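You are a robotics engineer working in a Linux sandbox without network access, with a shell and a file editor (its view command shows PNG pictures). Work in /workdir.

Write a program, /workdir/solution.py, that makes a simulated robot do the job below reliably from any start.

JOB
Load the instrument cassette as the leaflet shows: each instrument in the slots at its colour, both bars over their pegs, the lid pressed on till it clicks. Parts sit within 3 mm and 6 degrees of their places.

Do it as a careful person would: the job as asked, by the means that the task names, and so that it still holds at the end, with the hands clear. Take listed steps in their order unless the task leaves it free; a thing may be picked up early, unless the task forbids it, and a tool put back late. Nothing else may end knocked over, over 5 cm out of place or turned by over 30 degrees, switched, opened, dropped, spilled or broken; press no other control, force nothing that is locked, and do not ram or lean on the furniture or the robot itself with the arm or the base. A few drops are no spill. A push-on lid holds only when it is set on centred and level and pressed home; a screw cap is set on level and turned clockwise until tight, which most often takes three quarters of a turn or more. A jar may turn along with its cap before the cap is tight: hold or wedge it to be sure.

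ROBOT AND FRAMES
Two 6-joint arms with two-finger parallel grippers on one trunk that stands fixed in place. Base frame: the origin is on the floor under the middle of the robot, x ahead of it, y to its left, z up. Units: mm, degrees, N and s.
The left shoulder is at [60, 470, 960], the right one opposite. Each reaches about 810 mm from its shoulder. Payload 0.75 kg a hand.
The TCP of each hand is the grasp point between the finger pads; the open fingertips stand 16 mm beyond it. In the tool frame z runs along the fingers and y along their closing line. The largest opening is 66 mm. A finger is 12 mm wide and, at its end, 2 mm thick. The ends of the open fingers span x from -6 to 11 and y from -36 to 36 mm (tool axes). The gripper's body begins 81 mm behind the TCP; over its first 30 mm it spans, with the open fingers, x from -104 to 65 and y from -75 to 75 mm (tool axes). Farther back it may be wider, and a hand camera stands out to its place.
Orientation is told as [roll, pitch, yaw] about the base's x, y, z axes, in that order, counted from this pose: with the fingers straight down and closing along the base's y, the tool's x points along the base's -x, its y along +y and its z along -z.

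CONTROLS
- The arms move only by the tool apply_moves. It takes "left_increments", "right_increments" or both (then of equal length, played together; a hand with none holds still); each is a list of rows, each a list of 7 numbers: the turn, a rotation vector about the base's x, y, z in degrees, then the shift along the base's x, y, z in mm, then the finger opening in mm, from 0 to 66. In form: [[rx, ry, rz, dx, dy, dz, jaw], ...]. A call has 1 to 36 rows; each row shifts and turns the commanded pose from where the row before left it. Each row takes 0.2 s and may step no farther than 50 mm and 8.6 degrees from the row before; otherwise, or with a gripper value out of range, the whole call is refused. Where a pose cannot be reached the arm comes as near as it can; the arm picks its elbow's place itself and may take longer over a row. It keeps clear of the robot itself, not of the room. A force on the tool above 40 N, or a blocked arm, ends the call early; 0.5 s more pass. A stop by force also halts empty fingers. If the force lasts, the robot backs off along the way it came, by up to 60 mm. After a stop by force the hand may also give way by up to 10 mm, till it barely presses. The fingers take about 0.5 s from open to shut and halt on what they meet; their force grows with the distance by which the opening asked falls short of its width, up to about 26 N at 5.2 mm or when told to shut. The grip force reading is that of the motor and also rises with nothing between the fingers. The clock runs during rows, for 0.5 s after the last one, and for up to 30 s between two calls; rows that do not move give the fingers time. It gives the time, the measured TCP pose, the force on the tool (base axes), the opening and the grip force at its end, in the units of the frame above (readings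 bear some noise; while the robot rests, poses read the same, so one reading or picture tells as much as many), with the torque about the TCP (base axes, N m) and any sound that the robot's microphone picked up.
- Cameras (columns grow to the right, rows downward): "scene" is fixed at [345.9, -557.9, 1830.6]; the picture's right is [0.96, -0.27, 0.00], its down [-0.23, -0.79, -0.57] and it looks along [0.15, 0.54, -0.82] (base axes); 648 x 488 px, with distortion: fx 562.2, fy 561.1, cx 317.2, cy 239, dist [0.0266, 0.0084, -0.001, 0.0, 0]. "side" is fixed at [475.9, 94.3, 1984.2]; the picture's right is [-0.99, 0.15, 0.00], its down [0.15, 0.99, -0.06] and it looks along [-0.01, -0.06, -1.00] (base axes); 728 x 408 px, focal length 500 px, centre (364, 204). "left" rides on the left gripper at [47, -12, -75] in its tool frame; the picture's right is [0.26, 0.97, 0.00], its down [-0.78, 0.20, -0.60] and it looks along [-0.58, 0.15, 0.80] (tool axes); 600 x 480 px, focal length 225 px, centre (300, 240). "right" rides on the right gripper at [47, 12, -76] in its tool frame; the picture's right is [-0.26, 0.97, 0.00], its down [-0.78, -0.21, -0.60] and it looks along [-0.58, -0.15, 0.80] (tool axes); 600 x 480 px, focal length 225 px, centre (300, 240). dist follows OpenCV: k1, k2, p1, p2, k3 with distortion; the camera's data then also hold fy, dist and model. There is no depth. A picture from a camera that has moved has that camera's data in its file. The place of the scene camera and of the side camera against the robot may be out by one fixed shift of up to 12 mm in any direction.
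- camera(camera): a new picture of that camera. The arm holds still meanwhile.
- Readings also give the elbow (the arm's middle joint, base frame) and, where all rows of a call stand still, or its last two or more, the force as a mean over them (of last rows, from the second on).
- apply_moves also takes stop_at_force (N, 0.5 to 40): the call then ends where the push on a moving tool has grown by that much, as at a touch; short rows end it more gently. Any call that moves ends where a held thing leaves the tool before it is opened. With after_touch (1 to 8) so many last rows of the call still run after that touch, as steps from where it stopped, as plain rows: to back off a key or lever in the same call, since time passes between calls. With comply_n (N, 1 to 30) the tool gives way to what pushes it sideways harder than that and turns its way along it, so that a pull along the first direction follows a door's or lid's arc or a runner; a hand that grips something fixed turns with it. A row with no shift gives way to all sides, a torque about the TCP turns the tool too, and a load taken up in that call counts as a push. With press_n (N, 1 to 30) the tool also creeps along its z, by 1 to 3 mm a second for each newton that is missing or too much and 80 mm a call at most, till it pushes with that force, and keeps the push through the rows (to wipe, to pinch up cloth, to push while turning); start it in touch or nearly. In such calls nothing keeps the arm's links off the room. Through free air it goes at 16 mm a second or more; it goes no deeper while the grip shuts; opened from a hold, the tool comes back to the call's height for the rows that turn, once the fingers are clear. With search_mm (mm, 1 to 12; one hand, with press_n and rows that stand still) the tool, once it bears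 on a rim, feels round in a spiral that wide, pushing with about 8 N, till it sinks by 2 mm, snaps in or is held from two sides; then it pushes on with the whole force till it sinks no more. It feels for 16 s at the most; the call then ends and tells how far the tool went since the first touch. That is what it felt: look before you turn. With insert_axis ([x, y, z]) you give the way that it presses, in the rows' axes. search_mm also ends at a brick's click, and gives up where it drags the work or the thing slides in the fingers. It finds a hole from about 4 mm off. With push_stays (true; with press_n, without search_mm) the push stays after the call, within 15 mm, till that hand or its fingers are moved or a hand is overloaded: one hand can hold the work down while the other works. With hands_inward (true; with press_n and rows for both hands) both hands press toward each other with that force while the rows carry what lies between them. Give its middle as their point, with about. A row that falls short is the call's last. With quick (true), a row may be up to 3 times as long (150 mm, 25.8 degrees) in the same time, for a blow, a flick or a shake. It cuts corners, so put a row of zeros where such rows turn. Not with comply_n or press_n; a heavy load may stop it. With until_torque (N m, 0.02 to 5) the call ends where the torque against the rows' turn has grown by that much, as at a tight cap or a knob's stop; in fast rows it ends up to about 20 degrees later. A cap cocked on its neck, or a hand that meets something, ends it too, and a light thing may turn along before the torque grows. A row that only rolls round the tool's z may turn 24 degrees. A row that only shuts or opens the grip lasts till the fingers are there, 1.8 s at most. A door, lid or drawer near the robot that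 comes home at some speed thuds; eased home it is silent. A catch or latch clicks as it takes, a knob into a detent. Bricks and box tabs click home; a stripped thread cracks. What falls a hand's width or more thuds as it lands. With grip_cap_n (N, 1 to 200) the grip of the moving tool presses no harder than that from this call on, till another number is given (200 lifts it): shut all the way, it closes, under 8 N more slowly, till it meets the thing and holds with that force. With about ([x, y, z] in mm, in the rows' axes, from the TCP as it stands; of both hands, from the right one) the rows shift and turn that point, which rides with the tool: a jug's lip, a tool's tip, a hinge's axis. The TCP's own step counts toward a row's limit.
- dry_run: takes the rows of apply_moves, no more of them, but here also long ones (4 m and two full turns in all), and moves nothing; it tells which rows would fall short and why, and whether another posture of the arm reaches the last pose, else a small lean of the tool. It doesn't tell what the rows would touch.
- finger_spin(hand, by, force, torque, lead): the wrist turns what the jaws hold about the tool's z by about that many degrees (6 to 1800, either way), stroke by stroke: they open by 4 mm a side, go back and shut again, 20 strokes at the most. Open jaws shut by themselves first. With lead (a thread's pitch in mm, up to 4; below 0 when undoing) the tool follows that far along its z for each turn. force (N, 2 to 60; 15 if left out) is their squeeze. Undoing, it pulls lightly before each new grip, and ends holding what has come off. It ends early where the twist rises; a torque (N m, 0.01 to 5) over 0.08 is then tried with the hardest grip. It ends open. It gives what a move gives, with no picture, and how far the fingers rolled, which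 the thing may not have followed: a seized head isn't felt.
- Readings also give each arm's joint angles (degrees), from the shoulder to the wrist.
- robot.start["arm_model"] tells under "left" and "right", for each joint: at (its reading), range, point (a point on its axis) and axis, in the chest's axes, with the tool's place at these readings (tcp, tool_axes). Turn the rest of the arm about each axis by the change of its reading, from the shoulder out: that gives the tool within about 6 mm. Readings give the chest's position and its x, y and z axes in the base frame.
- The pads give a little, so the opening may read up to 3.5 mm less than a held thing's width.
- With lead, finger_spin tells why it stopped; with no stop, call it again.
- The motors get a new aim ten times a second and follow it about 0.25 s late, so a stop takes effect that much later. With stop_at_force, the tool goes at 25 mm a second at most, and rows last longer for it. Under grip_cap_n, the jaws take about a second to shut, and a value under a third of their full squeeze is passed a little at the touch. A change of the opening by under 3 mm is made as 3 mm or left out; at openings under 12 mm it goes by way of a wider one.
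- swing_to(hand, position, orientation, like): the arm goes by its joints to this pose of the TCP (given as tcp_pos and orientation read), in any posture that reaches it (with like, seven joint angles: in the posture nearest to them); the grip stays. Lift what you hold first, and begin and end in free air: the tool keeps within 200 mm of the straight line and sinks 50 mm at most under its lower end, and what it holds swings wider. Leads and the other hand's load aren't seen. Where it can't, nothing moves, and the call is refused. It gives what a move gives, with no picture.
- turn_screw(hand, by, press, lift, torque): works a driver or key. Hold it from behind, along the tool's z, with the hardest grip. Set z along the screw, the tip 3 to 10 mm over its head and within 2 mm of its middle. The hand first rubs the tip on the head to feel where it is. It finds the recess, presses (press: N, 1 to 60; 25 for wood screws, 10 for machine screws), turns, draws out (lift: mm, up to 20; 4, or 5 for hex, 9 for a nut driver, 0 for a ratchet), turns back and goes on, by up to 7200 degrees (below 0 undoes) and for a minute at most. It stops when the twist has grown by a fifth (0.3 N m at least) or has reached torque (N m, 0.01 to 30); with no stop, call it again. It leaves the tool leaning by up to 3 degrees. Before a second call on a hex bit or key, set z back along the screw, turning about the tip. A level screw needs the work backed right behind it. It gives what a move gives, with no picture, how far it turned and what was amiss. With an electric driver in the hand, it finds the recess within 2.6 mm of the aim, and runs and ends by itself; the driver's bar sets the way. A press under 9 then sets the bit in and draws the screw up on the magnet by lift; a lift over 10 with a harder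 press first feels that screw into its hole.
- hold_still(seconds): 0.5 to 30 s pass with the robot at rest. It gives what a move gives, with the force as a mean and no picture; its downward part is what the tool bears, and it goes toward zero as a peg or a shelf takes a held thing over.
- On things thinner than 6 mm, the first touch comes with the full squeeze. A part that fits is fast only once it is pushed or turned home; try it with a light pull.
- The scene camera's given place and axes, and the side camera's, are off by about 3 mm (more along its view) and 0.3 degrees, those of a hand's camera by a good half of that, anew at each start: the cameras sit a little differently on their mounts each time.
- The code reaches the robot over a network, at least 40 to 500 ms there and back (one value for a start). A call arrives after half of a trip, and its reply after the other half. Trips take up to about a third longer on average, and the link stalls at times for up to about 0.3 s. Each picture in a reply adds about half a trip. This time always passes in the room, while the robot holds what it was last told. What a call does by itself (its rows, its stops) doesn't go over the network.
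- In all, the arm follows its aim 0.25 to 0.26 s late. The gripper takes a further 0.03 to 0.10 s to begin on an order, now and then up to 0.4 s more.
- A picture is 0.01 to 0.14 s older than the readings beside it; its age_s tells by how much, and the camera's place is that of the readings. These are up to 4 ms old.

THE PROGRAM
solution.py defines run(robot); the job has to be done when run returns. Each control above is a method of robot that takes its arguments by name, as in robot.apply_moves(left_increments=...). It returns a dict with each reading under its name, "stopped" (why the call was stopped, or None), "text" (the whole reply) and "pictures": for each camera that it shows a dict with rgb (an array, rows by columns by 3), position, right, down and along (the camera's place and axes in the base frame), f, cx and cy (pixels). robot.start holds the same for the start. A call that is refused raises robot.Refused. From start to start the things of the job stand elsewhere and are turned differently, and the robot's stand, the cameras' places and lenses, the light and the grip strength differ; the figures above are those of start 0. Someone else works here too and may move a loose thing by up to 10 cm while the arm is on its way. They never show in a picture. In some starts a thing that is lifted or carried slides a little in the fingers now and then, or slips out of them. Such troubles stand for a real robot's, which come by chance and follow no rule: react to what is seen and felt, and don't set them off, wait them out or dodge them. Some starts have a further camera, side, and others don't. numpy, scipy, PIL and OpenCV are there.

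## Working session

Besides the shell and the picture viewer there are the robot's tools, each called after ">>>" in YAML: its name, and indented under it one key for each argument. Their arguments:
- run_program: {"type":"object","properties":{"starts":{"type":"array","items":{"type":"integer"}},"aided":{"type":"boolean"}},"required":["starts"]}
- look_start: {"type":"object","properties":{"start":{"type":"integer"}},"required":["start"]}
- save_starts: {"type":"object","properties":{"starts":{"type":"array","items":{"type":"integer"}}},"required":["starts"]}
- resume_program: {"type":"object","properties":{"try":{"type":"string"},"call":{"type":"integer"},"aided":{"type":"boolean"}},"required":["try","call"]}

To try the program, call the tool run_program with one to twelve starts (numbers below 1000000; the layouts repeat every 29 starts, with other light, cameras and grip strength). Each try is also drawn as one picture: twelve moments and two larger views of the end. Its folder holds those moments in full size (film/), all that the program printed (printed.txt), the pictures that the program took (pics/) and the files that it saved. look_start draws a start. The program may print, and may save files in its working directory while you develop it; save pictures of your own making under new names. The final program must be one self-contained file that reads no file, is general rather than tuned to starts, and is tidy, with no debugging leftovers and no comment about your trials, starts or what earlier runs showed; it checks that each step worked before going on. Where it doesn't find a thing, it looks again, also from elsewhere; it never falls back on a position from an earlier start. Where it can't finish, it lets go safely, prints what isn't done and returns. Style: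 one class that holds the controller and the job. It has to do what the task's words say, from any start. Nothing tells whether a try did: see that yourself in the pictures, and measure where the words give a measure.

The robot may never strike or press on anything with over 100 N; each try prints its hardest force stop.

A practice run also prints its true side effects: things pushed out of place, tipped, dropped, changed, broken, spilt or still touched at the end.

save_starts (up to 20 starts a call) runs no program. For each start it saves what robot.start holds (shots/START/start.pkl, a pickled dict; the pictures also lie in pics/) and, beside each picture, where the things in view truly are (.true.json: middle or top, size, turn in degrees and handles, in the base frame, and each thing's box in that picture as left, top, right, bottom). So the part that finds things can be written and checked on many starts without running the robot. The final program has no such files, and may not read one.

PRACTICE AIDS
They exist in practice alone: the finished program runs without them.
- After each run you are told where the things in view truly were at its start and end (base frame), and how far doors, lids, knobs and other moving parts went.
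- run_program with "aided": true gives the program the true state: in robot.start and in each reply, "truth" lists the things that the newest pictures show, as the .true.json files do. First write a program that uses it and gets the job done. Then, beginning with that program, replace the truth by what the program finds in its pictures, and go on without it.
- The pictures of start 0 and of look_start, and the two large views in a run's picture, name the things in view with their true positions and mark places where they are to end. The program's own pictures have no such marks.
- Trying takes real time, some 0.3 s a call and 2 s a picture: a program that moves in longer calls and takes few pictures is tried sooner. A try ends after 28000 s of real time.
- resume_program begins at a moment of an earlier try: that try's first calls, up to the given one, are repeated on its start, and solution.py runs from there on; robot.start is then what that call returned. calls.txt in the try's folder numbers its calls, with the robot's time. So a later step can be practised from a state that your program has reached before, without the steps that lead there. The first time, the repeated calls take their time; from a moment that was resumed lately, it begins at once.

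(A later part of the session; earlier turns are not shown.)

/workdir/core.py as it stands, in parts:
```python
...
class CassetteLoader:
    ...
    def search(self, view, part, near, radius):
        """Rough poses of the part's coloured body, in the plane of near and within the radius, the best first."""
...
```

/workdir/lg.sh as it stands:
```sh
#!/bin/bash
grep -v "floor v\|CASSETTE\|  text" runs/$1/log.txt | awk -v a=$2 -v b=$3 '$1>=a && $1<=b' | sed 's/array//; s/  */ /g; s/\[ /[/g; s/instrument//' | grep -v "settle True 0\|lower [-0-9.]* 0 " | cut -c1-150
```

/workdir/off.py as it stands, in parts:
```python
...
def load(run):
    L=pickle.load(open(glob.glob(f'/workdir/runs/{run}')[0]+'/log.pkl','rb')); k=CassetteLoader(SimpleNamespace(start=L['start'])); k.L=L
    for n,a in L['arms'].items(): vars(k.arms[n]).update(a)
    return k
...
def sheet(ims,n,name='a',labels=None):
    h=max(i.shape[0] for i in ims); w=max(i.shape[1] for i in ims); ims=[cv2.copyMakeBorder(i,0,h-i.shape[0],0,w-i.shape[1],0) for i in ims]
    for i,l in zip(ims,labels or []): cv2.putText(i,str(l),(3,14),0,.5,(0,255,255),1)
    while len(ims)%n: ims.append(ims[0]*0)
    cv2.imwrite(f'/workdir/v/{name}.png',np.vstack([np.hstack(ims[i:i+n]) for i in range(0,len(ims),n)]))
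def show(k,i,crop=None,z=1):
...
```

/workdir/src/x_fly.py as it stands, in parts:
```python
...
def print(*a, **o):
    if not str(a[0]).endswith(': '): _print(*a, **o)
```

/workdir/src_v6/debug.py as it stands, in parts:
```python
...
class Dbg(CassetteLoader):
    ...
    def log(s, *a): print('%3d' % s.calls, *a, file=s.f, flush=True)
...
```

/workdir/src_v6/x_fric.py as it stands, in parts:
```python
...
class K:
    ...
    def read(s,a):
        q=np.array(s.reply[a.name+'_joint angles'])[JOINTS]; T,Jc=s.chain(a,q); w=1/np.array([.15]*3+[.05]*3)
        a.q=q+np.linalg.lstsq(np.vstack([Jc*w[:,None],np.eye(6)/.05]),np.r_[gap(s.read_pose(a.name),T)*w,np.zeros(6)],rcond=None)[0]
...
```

View /workdir/v/a.png

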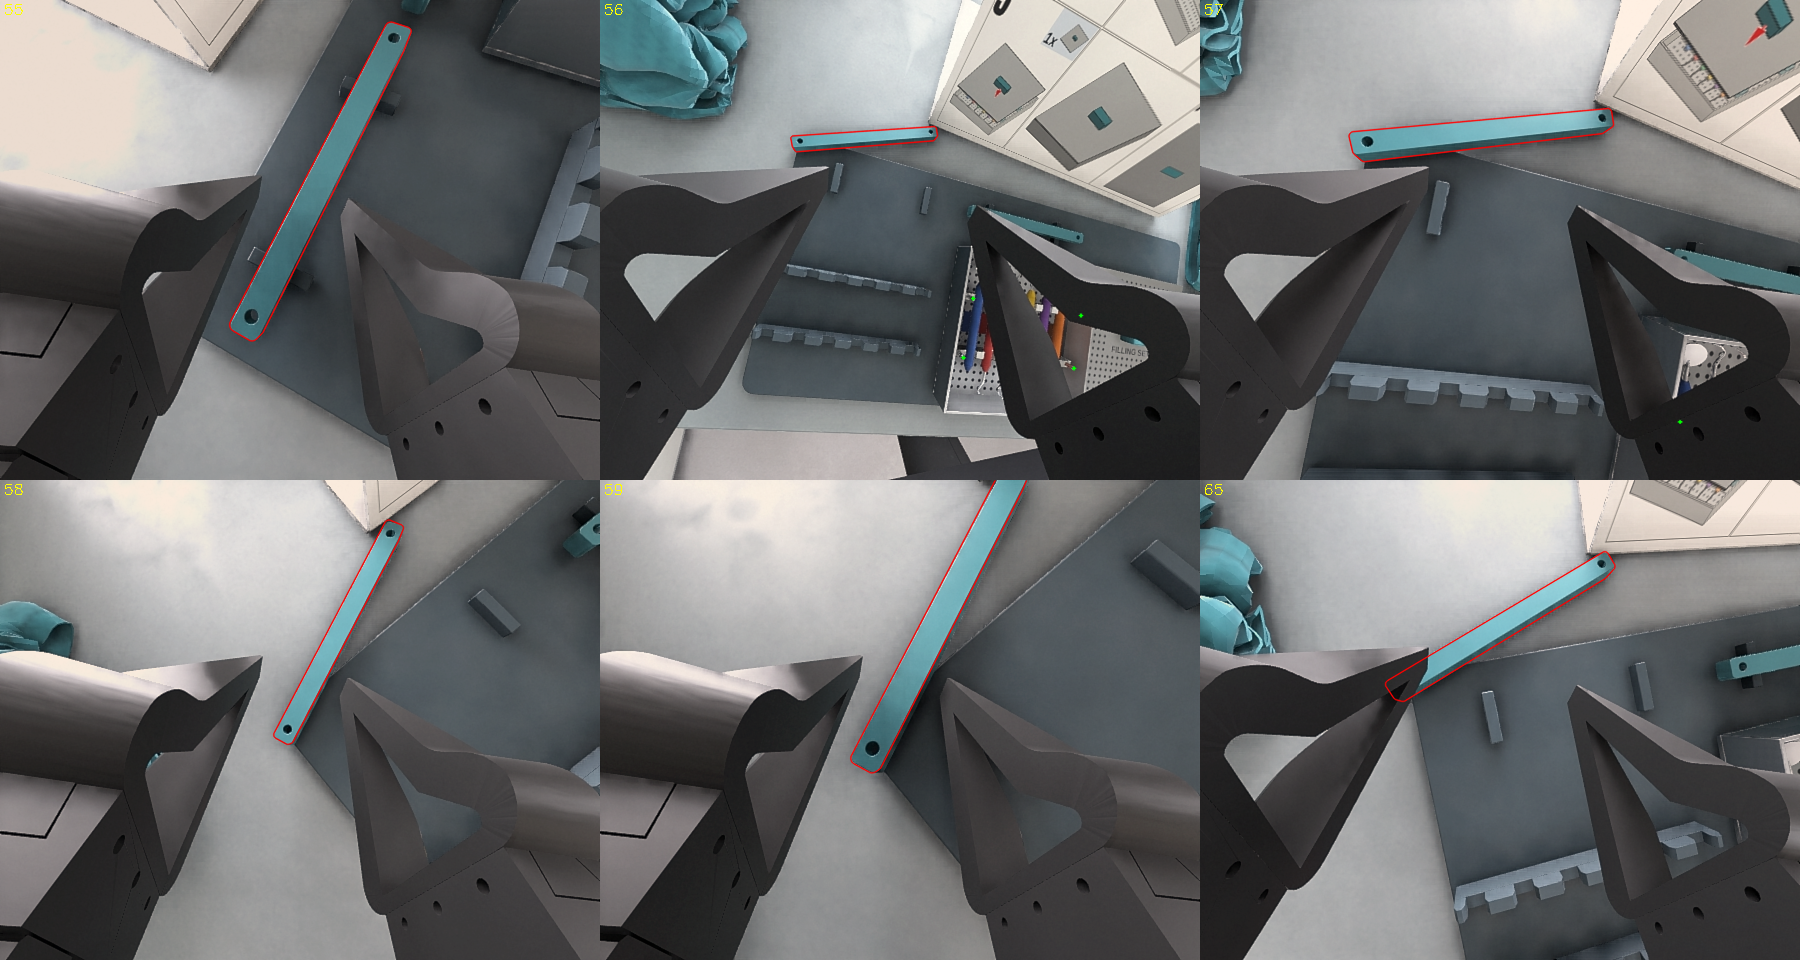

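```bash
cd /workdir && ./lg.sh 046_start418 257 460 | grep -v "settle\|jaw [1-9]" | sed 's/((.*//' | head -60; echo; ./lg.sh 046_start424 305 420 | grep -v "settle\|jaw [1-9]" | sed 's/((.*//'| head -32
```

```text
257 DROP fir [48. 1. 53. -90.] c257
258 jaw 0 0.0 21.1
268 spot v55 first bar [65.6 43.8 -1. 0. -0. -88.1] 
270 spot v56 first bar [72.4 39. -1. -0. -0. -90.9] 
275 spot v57 first bar False None
280 spot v58 first bar [71.6 37. 1.6 0. -0. -78.8] 
285 spot v59 first bar False None
291 spot v60 first bar [73.1 56.6 -1.9 -0. -2.5 -79.5] 
296 spot v61 first bar [51.7 58. -1.9 90. -0. -74.9] 
298 spot v62 first bar [60.9 53.4 -1.9 -0. -0. -76.4] 
300 spot v63 first bar [51.3 50.3 -1.9 90. -0. -74.1] 
302 spot v64 first bar [58.8 44.7 -1.9 -0. -0. -74. ] 
304 spot v65 first bar [57.2 41.5 -1.9 -0. -0. -73.2] 
306 spot v66 first bar [55.5 40. -1.9 0. -0. -73.7] 
316 lower 1.9 3 [-0.7 -0. 2.6 -0.6 -0.1 1.2] F [-2.2, 5.1, 5.7]
319 lower 2.0 3 [-1.2 -0.3 2.9 -0.9 -0.2 1.2] F [-2.5, 6.5, 5.6]
320 jaw 0 2.8 27.5
329 spot v67 first bar [64.7 36.9 -1. 0. -0. -75.7] 
331 spot v68 first bar [73.6 29.6 -1. 0.1 -5.3 -76.2] 
336 spot v69 first bar False None
341 spot v70 first bar [54.8 48.3 -4.6 -0. -0. -72.6] 
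346 spot v71 first bar [53.3 42.2 -4.6 0. -0. -71.1] 
348 spot v72 first bar [49.4 43.5 -4.6 0. -0. -71.7] 
357 lower 4.3 2 [-0.1 0.3 4.8 -0. 0.3 3.8] F [-2.9, 7.0, 8.3]
361 lower 4.4 2 [-0.2 0.1 5. -0.2 0.1 3.7] F [-3.7, 7.0, 9.1]
367 lower 4.6 2 [-0.5 -0.1 5.6 -0.5 -0.2 3.7] F [-3.5, 8.4, 9.2]
376 spot v73 first bar [65.2 50. -5.5 0. -0. -73.6] 
378 spot v74 first bar [60.7 67.9 -4.9 -0. -0. -74.4] 
383 spot v75 first bar False None
388 spot v76 first bar [65.6 54.1 -1. 0. 0. -49.5] 
393 spot v77 first bar [65.2 40.9 -1. -0. -0. -49.6] 
395 spot v78 first bar [65.6 37.6 -1. 0. -0. -50.3] 
405 lower 0.5 3 [5.9 3.5 0.7 5.8 3.4 0.4] F [-3.1, 7.5, 4.6]
408 lower 0.8 1 [4.4 4.4 0.8 4. 4. 0.7] F [1.2, 3.4, 3.0]
413 lower 0.2 2 [5.4 -0.8 0.5 5.2 -1. -0.1] F [-2.5, 4.3, 0.3]
417 lower 0.8 2 [-1.4 -1. 0.8 -1.2 -0.9 0.8] F [0.3, 2.6, 3.7]
418 jaw 0 0.0 21.9
427 spot v79 first bar [74.3 37.9 -1. -0. 0. -52.6] 
429 spot v80 first bar [84.7 48.5 -1. -0. 0. -52.7] 
434 spot v81 first bar False None
439 spot v82 first bar [67.8 50.2 5.5 0. 0. -52.7] 
444 spot v83 first bar [63.2 49.4 5.5 -0. -0. -52.8] 
446 spot v84 first bar [62.6 49.1 5.5 0. -0. -52.8] 
451 lower -1.2 1 [0.8 1.3 -1.1 0.8 1.2 -1.3] F [-0.5, 0.8, 1.3]
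453 jaw 0 2.7 26.7
453 FAILED fir 56.8 -18.0 c242 p32

305 DROP sec [9. 4. 54. -89.] c305
306 jaw 0 0.0 23.7
315 spot v62 second bar [75.8 -5.5 31.9 -0. -2.3 -92.2] 
317 spot v63 second bar [77.3 -4.9 29.6 0. -0. -93.2] 
322 spot v64 second bar [78.7 -3.8 21.8 0. -3.1 -92.3] 
324 spot v65 second bar [78.5 -4.1 21.6 -0. -3.3 -92.3] 
330 lower 14.4 1 [0.3 -0.1 14.7 0.3 -0. 14.2] F [-7.7, 5.0, 8.2]
331 lower 14.5 1 [0.7 -0.4 14.9 0.4 -0.3 14.2] F [-9.3, 7.1, 7.8]
332 lower 14.6 1 [0.8 -0.6 15. 0.3 -0.5 14.1] F [-8.7, 6.6, 7.3]
341 spot v66 second bar [80. -2.8 20.7 0. -0. -92.8] 
343 spot v67 second bar [77.9 -4.4 28.7 4.9 -0. -93. ] 
348 spot v68 second bar [78.4 -7. 26.6 87.7 -2.3 -92.2] 
348 NO PLAN second bar 108.5
358 spot v69 second bar [84.5 -11.6 1. 0. -0. -92.9] 
360 spot v70 second bar [86.1 -22.2 1. 0. -0. -93.1] 
365 spot v71 second bar False None
370 spot v72 second bar [81.8 -10.8 -1. -0. -0. -92.5] 
370 NO PLAN second bar 97.5
376 spot v73 second bar [79.1 -3.7 21.6 0. -2.7 -92.3] 
378 spot v74 second bar [77.2 -5.4 27.7 -0. -1.1 -92.7] 
378 NO PLAN second bar 104.8
384 spot v75 second bar [77.7 -4. 29.7 0. -0. -93. ] 
386 spot v76 second bar [77.1 -5.6 27.5 0. -1.4 -92.6] 
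391 spot v77 second bar [78.4 -3.9 27.5 0. -0. -92.4] 
393 spot v78 second bar [77.6 -4.7 27.5 -1.4 0. -92.6] 
399 lower 4.6 2 [0.5 -0.8 4.9 0.5 -0.8 4.3] F [-3.3, 1.4, 7.2]
404 lower 1.0 3 [3.7 -0.3 1.3 3.5 -0.3 0.7] F [0.7, 0.3, 2.3]
407 lower -0.3 1 [4.2 0.8 -0.3 4. 0.9 -0.2] F [-1.3, 2.0, 1.3]
412 lower 4.7 2 [0.7 -1.4 5. 1. -1.4 4.4] F [-4.3, 2.4, 9.3]
```

```bash
cd /workdir && python3 - <<'E'
from off import *
k=load('046_start418'); a=[show(k,i) for i in (55,56,60,62,66,76)]
k=load('046_start424'); a+=[show(k,i) for i in (63,65,78)]
sheet(a,3,labels=[55,56,60,62,66,76,63,65,78])
E
```

```text
(no output)
```

View /workdir/v/a.png

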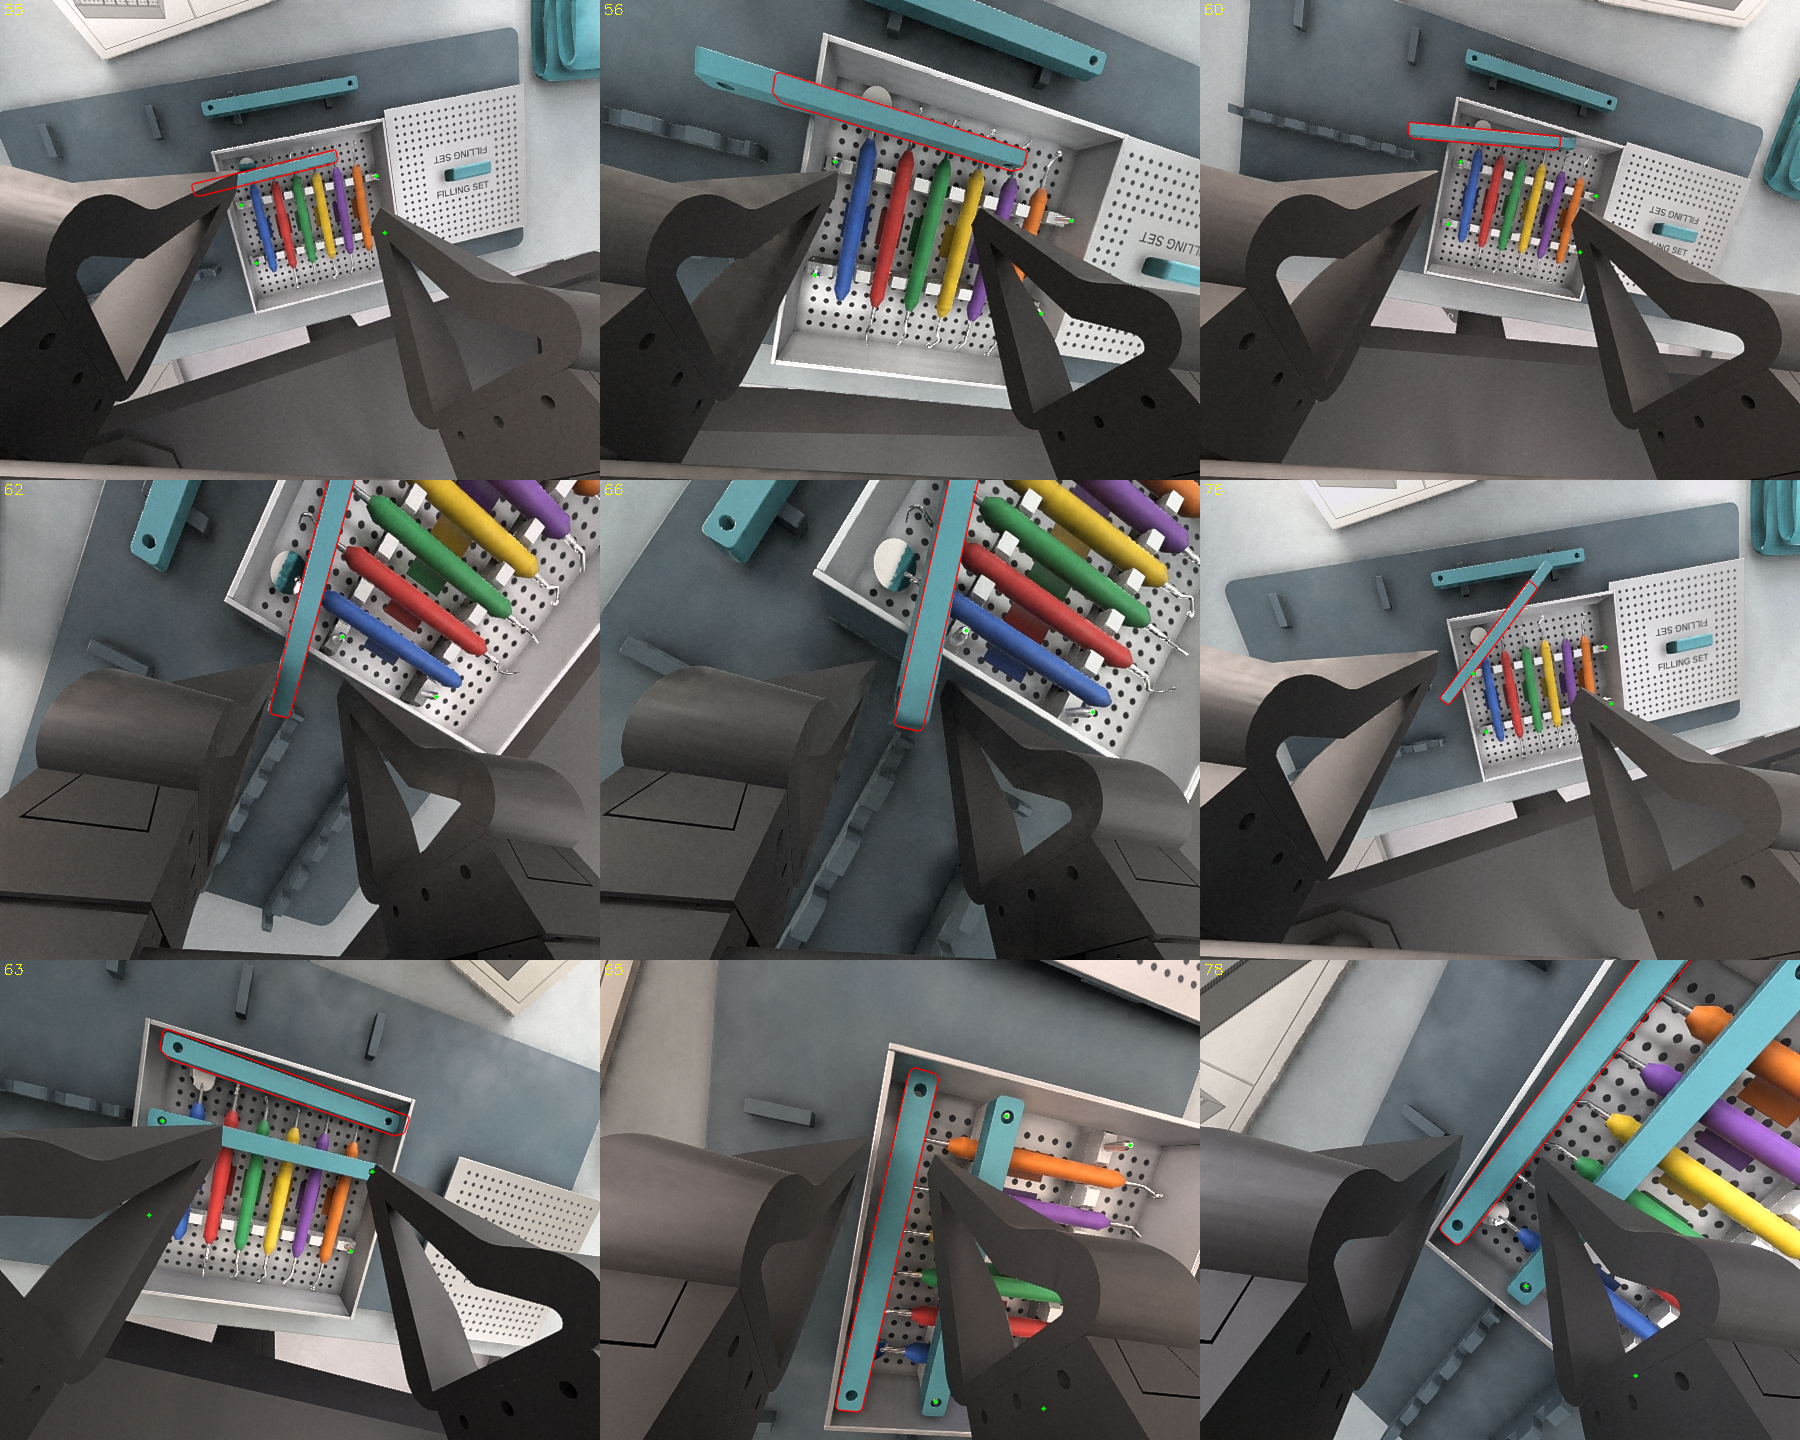

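```bash
cd /workdir && python3 - <<'E'
import glob,re
n=0
for f in sorted(glob.glob('runs/0*/log.txt')):
    L=open(f).read().split('\n'); n+=1
    for i,l in enumerate(L):
        if '!!' in l and 'left the tool' in l:
            pl=[x for x in L[:i] if ' PLAN ' in x and 'NO PLAN' not in x]
            if not pl: continue
            name=re.search(r'PLAN (.*?) (left|right)',pl[-1]).group(1)
            g=lambda xs:[re.sub(' +',' ',re.search(r'\[(.*?)\]',x).group(1)) for x in xs if 'spot' in x and name+' [' in x]
            b=g(L[:i]); a=g(L[i:]); j=[x for x in L[:i] if 'jaw 0 ' in x]
            print(f[5:-8],name[:6],re.search(r'row \d+',l).group(0),'dc',int(l.split()[0])-int(j[-1].split()[0]) if j else '', 'y',re.search(r' y (\[.*?\])',pl[-1]).group(1).split()[-1],re.search(r'off \S+',pl[-1]).group(0),'|',b[-1] if b else '','->',a[1] if len(a)>1 else a)
print(n)
E
```

```text
024_start127 first  row 6 dc 1 y -0.] off 20.0 | 143.8 194.6 10.3 0. -0. -89.8 -> 144.3 192.6 10.3 0. -0. -90.8
029_start171 second row 7 dc 2 y ] off 38.0 | 145.2 -6.8 8.6 -0. -0. -90.  -> 143. -9.3 8. -0. 0. -90. 
030_start174 lid row 7 dc 2 y -0.] off 0.0 |  -30.1 -250.9 10.1 2. -2. -86.9 ->  -35.9 -252.4 10. 2. -2.1 -87.4
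031_start204 yellow row 6 dc 2 y -0.] off 0.0 |  0.1 250.6 11. -0. 0. 0.  ->  0. 250. 10.9 -0. 0. 0.4
031_start204 yellow row 6 dc 2 y -0.] off 0.0 |  0.2 250. 11.2 -0. 0. 0.3 ->  0.3 250.6 11.3 -0. 0. 0. 
031_start218 first  row 7 dc 1 y -0.] off 20.0 | 144.3 196.1 5.6 0. -0. -90.2 -> 155.8 195.1 5.9 -0. -0. -83.6
033_start212 lid row 7 dc 2 y -0.] off 0.0 |  19.1 -220.9 12.1 0.1 0. -89.9 ->  19.5 -221.7 13.2 -0. -0. -89.9
033_start231 lid row 4 dc 3 y ] off 0.0 |  20.7 -220.8 13.4 -0. 0. -90.  ->  25.5 -224.2 13.4 0. -0. -99.2
038_start273 first  row 7 dc 1 y -0.] off 20.0 | 145.2 193. 7.6 0. 0. -90.  -> 145.8 191.1 7.8 0. 0. -90.9
038_start273 first  row 7 dc 1 y -0.] off 20.0 | 145.7 191.5 7.8 0. -0. -90.9 -> 142.9 190.3 7.6 0. 0. -90.7
038_start273 second row 6 dc 2 y ] off -25.0 | 145.1 -7.1 7.4 -0. 0. -90.  -> 153.6 -36.1 -11.3 0. 0. -93.8
038_start286 lid row 7 dc 2 y -0.] off 0.0 |  -12.5 -238.6 12.9 -0. -0.1 -90.1 ->  -14.5 -241.1 12.9 -0. -0. -90.4
038_start319 second row 6 dc 2 y ] off -50.0 | 145. -7.3 8.4 0. -0. -89.9 -> 150.5 -5.9 7.7 0. 0. -81.5
039_start307 second row 8 dc 3 y ] off -66.0 | 177.7 -1.8 9.7 -0. -7.1 -67.8 -> 151.8 5.8 6.1 0. -3.8 -52. 
046_start419 first  row 6 dc 2 y -0.22] off -25.0 | 141.5 203.4 7.4 0. 0. -90.6 -> 199.8 230.4 -3.7 0. -3.1 -67.7
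046_start422 second row 8 dc 3 y ] off 78.0 | 113.8 -4.9 1.1 -0. 0. -87.3 ->  145.6 18.1 -1. -0. -0. -117.3
148
```

```bash
cd /workdir && ls && ls src && wc -l src/*.py && cat final.sh mk.sh ed.py lg.sh
```

```text
c1.py
c2.py
c3.py
c4.py
c5.py
c6.py
c7.py
core.py
core_old.py
dev.py
e1.py
e10.py
e2.py
e3.py
e4.py
e5.py
e6.py
e7.py
e8.py
e9.py
ed.py
final.sh
final_v1.py
grid.py
harness.py
k1.py
k2.py
k3.py
kin.py
lay.py
lg.sh
low.pkl
m3.pkl
m3.py
mk.sh
mlog.py
mock.py
mont.py
off.py
old
p1.py
p2.py
p3.py
p4.py
p5.py
pics
runs
s1.py
s2.py
s3.py
s4.py
s5.py
s6.py
s7.py
s8.py
s9.py
shots
solution.py
src
src_v1
src_v2
src_v3
src_v4
src_v5
src_v6
start0
t1.py
t2.py
t3.py
t4.py
t5.py
u1.py
u10.py
u11.py
u12.py
u13.py
u14.py
u15.py
u16.py
u17.py
u18.py
u19.py
u2.py
u20.py
u21.py
u22.py
u23.py
u24.py
u25.py
u26.py
u27.py
u28.py
u29.py
u3.py
u30.py
u31.py
u32.py
u33.py
u34.py
u35.py
u36.py
u37.py
u38.py
u39.py
u4.py
u40.py
u41.py
u5.py
u6.py
u7.py
u8.py
u9.py
v
a_base.py
b_motion.py
c_vision.py
d_parts.py
debug.py
e_plan.py
f_job.py
x_chaos.py
x_close.py
x_data.py
x_fault.py
x_fly.py
x_fric.py
x_job.py
x_low.py
x_rep.py
x_room.py
x_stack.py
x_stair.py
x_tip.py
  200 src/a_base.py
  227 src/b_motion.py
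  232 src/c_vision.py
  183 src/d_parts.py
   89 src/debug.py
  191 src/e_plan.py
  333 src/f_job.py
   24 src/x_chaos.py
    9 src/x_close.py
   27 src/x_data.py
    8 src/x_fault.py
   36 src/x_fly.py
   55 src/x_fric.py
    3 src/x_job.py
   19 src/x_low.py
   61 src/x_rep.py
    4 src/x_room.py
   22 src/x_stack.py
   18 src/x_stair.py
    9 src/x_tip.py
 1750 total
#!/bin/bash
cd /workdir; cat src/[a-f]_*.py > core.py
grep -v 'self\.last_holes\|self\.last_floor\|self\.last_fit\|self\.free_fit' core.py > solution.py
printf '\n\ndef run(robot):\n    CassetteLoader(robot).run()\n' >> solution.py
python3 -c "import solution"
#!/bin/bash
cd /workdir; cat src/[a-f]_*.py > core.py; cat core.py src/debug.py src/x_$1.py > solution.py; python3 -c "import solution"
A, B, C, D, E, F, G = ['/workdir/src/' + n for n in ('a_base.py', 'b_motion.py', 'c_vision.py', 'd_parts.py', 'e_plan.py', 'f_job.py', 'debug.py')]
def sub(path, old, new):
    s = open(path).read()
    assert s.count(old) == 1, (path, s.count(old), old)
    open(path, 'w').write(s.replace(old, new))
def between(path, start, end, new):
    s = open(path).read(); a = s.index(start); b = s.index(end, a + 1) if end else len(s)
    open(path, 'w').write(s[:a] + new + s[b:])
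#!/bin/bash
grep -v "floor v\|CASSETTE\|  text" runs/$1/log.txt | awk -v a=$2 -v b=$3 '$1>=a && $1<=b' | sed 's/array//; s/  */ /g; s/\[ /[/g; s/instrument//' | grep -v "settle True 0\|lower [-0-9.]* 0 " | cut -c1-150
```

```bash
cd /workdir && cat src/a_base.py
```

```text
"""Load the instrument cassette: six instruments, two retaining bars, then the lid.

All poses are 4 x 4 matrices in the cassette's frame (origin in the middle of its floor, x away
from the robot, z up; mm and degrees). The perforation of the floor serves as a calibration
target: each hand picture that shows it refines that arm's joint offsets and camera mount.
"""
from itertools import product
from types import SimpleNamespace

import cv2
import numpy as np
from scipy.optimize import least_squares
from scipy.spatial import cKDTree
from scipy.spatial.transform import Rotation

# The arms: moving joints, how far each sags and sticks (degrees) at a middling reach, and how stiff
# it is (N mm per square degree).
JOINTS = [0, 1, 3, 4, 5, 6]
SAG = np.array([0.0, 1.1, 0.6, 0.0, 0.15, 0.0])
SLACK = np.array([0.2, 0.65, 0.42, 0.18, 0.14, 0.28])
STIFFNESS = np.array([60.0, 60.0, 42.0, 15.0, 14.0, 8.0])
BIAS_RANGE = (-1.0, -1.2, -3.0, -1.6, -1.6, -1.6), (1.0, 2.0, 2.4, 1.6, 1.8, 1.8)
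STRAIGHTEST = 35.5
FINGERS_DOWN = np.diag([-1.0, 1.0, -1.0, 1.0])

# The hand in the tool's frame: a finger as three convex pieces, its back edge and its heel (y counted
# from its pad), the body as boxes, and the middle of the pads.
BLADE = np.array([(-1, 0, 16.5), (8.5, 0, 16.5), (-1, 2.5, 16.5), (8.5, 2.5, 16.5),
                  (-20, 7.5, -55), (20.5, 5, -40), (-20, 25, -55), (21, 23, -38)])
KNUCKLE = np.array([(x, y, z) for y in (6, 26) for x, z in
                    [(20, -39), (25, -43), (27, -50), (25, -57), (20, -72), (-20, -72), (-21, -57)]])
RACK = np.array(list(product((-20, 25), (-45, 0), (-77, -74.5))))
SPINE = np.linspace((-9, 5, -2), (-16, 9, -30), 15)
HEEL = np.vstack([np.linspace((x, 17.3 - x / 7, -28), (x, 23.3 - x / 7, -46), 7) for x in range(-23, -4, 3)])
BODY = [((-104, -22, -135), (-60, 22, -96)), ((-20, -75, -105), (20, 75, -81)),
        ((-60, -35, -200), (45, 35, -90)), ((35, -25, -100), (65, 25, -63))]
PAD = np.array([3.7, 0.0, 11.0])

# Hues, and their change where a picture's red is overexposed.
HUES = dict(green=135, red=0, blue=220, orange=22, purple=275, yellow=47, teal=183)
BURNT = dict(orange=7, yellow=11)

# The cassette and its lid, the level of the board, and the places round the cassette to look at.
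HOLE_PITCH = 9.5
FLOOR_HOLES = np.array([(i - 8.5, j - 8.5, 0) for i in range(18) for j in range(18)]) * HOLE_PITCH + (-0.75, 1.25, 0)
LID_HOLES = FLOOR_HOLES[(np.abs(FLOOR_HOLES[:, 0] - 4) > 33) | (np.abs(FLOOR_HOLES[:, 1]) > 48)]
SLOT_PITCH, SLOT_Z, BAR_Z, LID_Z = 25.0, 12.5, 23.5, 36.0
RIM = np.array([93.0, 95.0, 32.5])
COMB_X, COMB_TOP, PEG_Y, PEG_TOP = 34.0, 17.0, 79.0, 27.5
TAB_DEPTH = 12.0
BOARD = -5.5
LOOKOUTS = [(10, 215), (70, 0), (10, -210), (90, 290), (-60, 300), (-60, 40), (170, 150), (150, -150), (-60, -260)]

# The parts, each with its x along its length: half sizes of what is gripped (of the lid, the handle).
INSTRUMENTS = ["green", "red", "blue", "orange", "purple", "yellow"]
HALF = dict(instrument=np.array([55, 5.5, 5.5]), bar=np.array([88, 7, 5.0]), lid=np.array([25, 7.5, 8.0]))
CIRCLE = np.array([(np.cos(angle), np.sin(angle), 0) for angle in np.radians(np.arange(9, 360, 18))])
BAR_HOLES = np.vstack([3 * CIRCLE + (x, 0, HALF["bar"][2]) for x in (PEG_Y, -PEG_Y)])

# Taking a part, all from its middle: where its rests stand and how high they reach, where along it the
# fingers may grip and how deep they go, and the heights at which it is sought in the hand.
SUPPORTS = dict(instrument=(COMB_X, 3.0), bar=(54.5, -5.0))
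GRIP_OFFSETS = dict(instrument=(0, -12, 12, -30, 30), bar=(20, 0, -25, -38, 45, -50, -66, -78), lid=(0,))
TIP_DEPTHS = dict(instrument=(8.0, 4.5, 2.5), bar=(6.0, 4.0), lid=(4.0,))
SLIPS = dict(instrument=(0, -3.5, -7, -10.5, 3), bar=(0, -3.5, -7, -10.5, 3), lid=(0, -8))

# Ways to come down on a part: spare opening, whether the heels must be clear too, least clearance, cost.
OPENINGS = [(12, True, 0.5, 0), (8.5, True, 0.5, 5), (5.5, True, 0.5, 22), (5.5, False, 0.5, 50),
            (5.5, False, -1.5, 65), (5.5, False, -3.5, 90)]

# Putting it in: the points that are lined up, at what height and how finely, the lengthwise shift of
# each attempt, the height at which it is let go, and within what of that it counts as having gone in.
SPAN = dict(instrument=COMB_X, bar=PEG_Y, lid=90.0)
HOVER = dict(instrument=12.0, bar=12.5, lid=16.0)
AIM = dict(instrument=0.8, bar=0.55, lid=0.7)
NUDGES = dict(instrument=(0, 0, 0), bar=(0, 0, 0, 1.5, -1.5, 0, 3, -3, 0), lid=(0, 0, 0, 0))
DROP = dict(instrument=1.0, bar=2.0, lid=1.0)
ENTERED = dict(instrument=5.0, bar=3.0, lid=3.5)


def unit(v):
    v = np.asarray(v, float)
    return v / np.linalg.norm(v, axis=-1, keepdims=True)


def length(v):
    return float(np.linalg.norm(v))


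def turn(x=0.0, y=0.0, z=0.0):
    """Pose that turns by a rotation vector."""
    T = np.eye(4)
    T[:3, :3] = cv2.Rodrigues(np.radians([float(x), float(y), float(z)]))[0]
    return T


def shift(x=0.0, y=0.0, z=0.0):
    T = np.eye(4)
    T[:3, 3] = x, y, z
    return T


def frame(axes, origin):
    """Pose from three nearly orthogonal axes and an origin."""
    u, _, v = np.linalg.svd(np.array(axes, float).T)
    T = shift(*origin)
    T[:3, :3] = u @ v
    return T


def inverse(T):
    return np.linalg.inv(T)


def carry(T, points):
    return np.asarray(points, float) @ T[:3, :3].T + T[:3, 3]


def nudged(T, step):
    """The pose shifted by step[:3] and turned about its own origin by step[3:], in outer axes."""
    out = turn(*step[3:]) @ T
    out[:3, 3] = T[:3, 3] + step[:3]
    return out


def gap(goal, start):
    """The step that nudges start onto goal."""
    R = goal[:3, :3] @ start[:3, :3].T
    v = np.array([R[2, 1] - R[1, 2], R[0, 2] - R[2, 0], R[1, 0] - R[0, 1]]) / 2
    sine, cosine = length(v), (np.trace(R) - 1) / 2
    if cosine < -0.99:
        v = Rotation.from_matrix(R).as_rotvec()
    elif sine > 1e-9:
        v *= np.arctan2(sine, cosine) / sine
    return np.concatenate([goal[:3, 3] - start[:3, 3], np.degrees(v)])


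def heading(v):
    return float(np.degrees(np.arctan2(v[1], v[0])))


def wrapped(angle, period=360.0):
    return (angle + period / 2) % period - period / 2


def block(low, high):
    """The eight corners of a box."""
    return np.array([(x, y, z) for z in (low[2], high[2]) for y in (low[1], high[1]) for x in (low[0], high[0])], float)


def filled(corners, counts):
    """A lattice of points through a solid with eight corners, with so many points along x, y and z."""
    x, y, z = (np.linspace((1, 0), (0, 1), count) for count in counts)
    return np.einsum("ak,bj,ci,kjid->abcd", z, y, x, np.reshape(corners, (2, 2, 2, 3))).reshape(-1, 3)


def best_of(fits):
    """Of the fits (score first) that aren't None, the one that scores highest."""
    return max(filter(None, fits), key=lambda fit: fit[0], default=None)


def project(view, points):
    p = carry(inverse(view.pose), points)
    return p[..., :2] / np.maximum(p[..., 2:], 1.0) * view.focal + view.centre


def on_level(view, pixels, z):
    """Where the rays through the pixels meet the level z."""
    d = (np.asarray(pixels, float) - view.centre) / view.focal
    d = np.concatenate([d, np.ones(d.shape[:-1] + (1,))], -1) @ view.pose[:3, :3].T
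    return view.pose[:3, 3] + d * (z - view.pose[2, 3]) / np.minimum(d[..., 2:], -1e-3)


def sample(image, pixels):
    """Values of an image at a 2-D array of pixel positions; zero outside."""
    pixels = np.asarray(pixels, np.float32)
    return cv2.remap(image, pixels[..., 0], pixels[..., 1], cv2.INTER_LINEAR)


# The top of the lid's plate, seen from the middle of its handle.
PLATE = shift(z=-HALF["lid"][2]) @ turn(z=90)


class CassetteLoader:
    """Controller for both arms and the job of loading the cassette."""

    def __init__(self, robot):
        self.robot = robot
        self.reply = robot.start
        self.left, self.right = self.new_arm("left"), self.new_arm("right")
        self.arms = {"left": self.left, "right": self.right}
        self.cassette = np.eye(4)
        self.slots = {}
        self.supports = []
        self.searches = 0
        self.clicked = False
        self.parts = [self.new_part(colour + " instrument", "instrument", colour) for colour in INSTRUMENTS]
        self.parts += [self.new_part("first bar", "bar", "teal"), self.new_part("second bar", "bar", "teal"),
                       self.new_part("lid", "lid", "teal")]
        self.body = np.vstack([filled(block(low, high), np.subtract(high, low) // 11 + 2) for low, high in BODY])
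```

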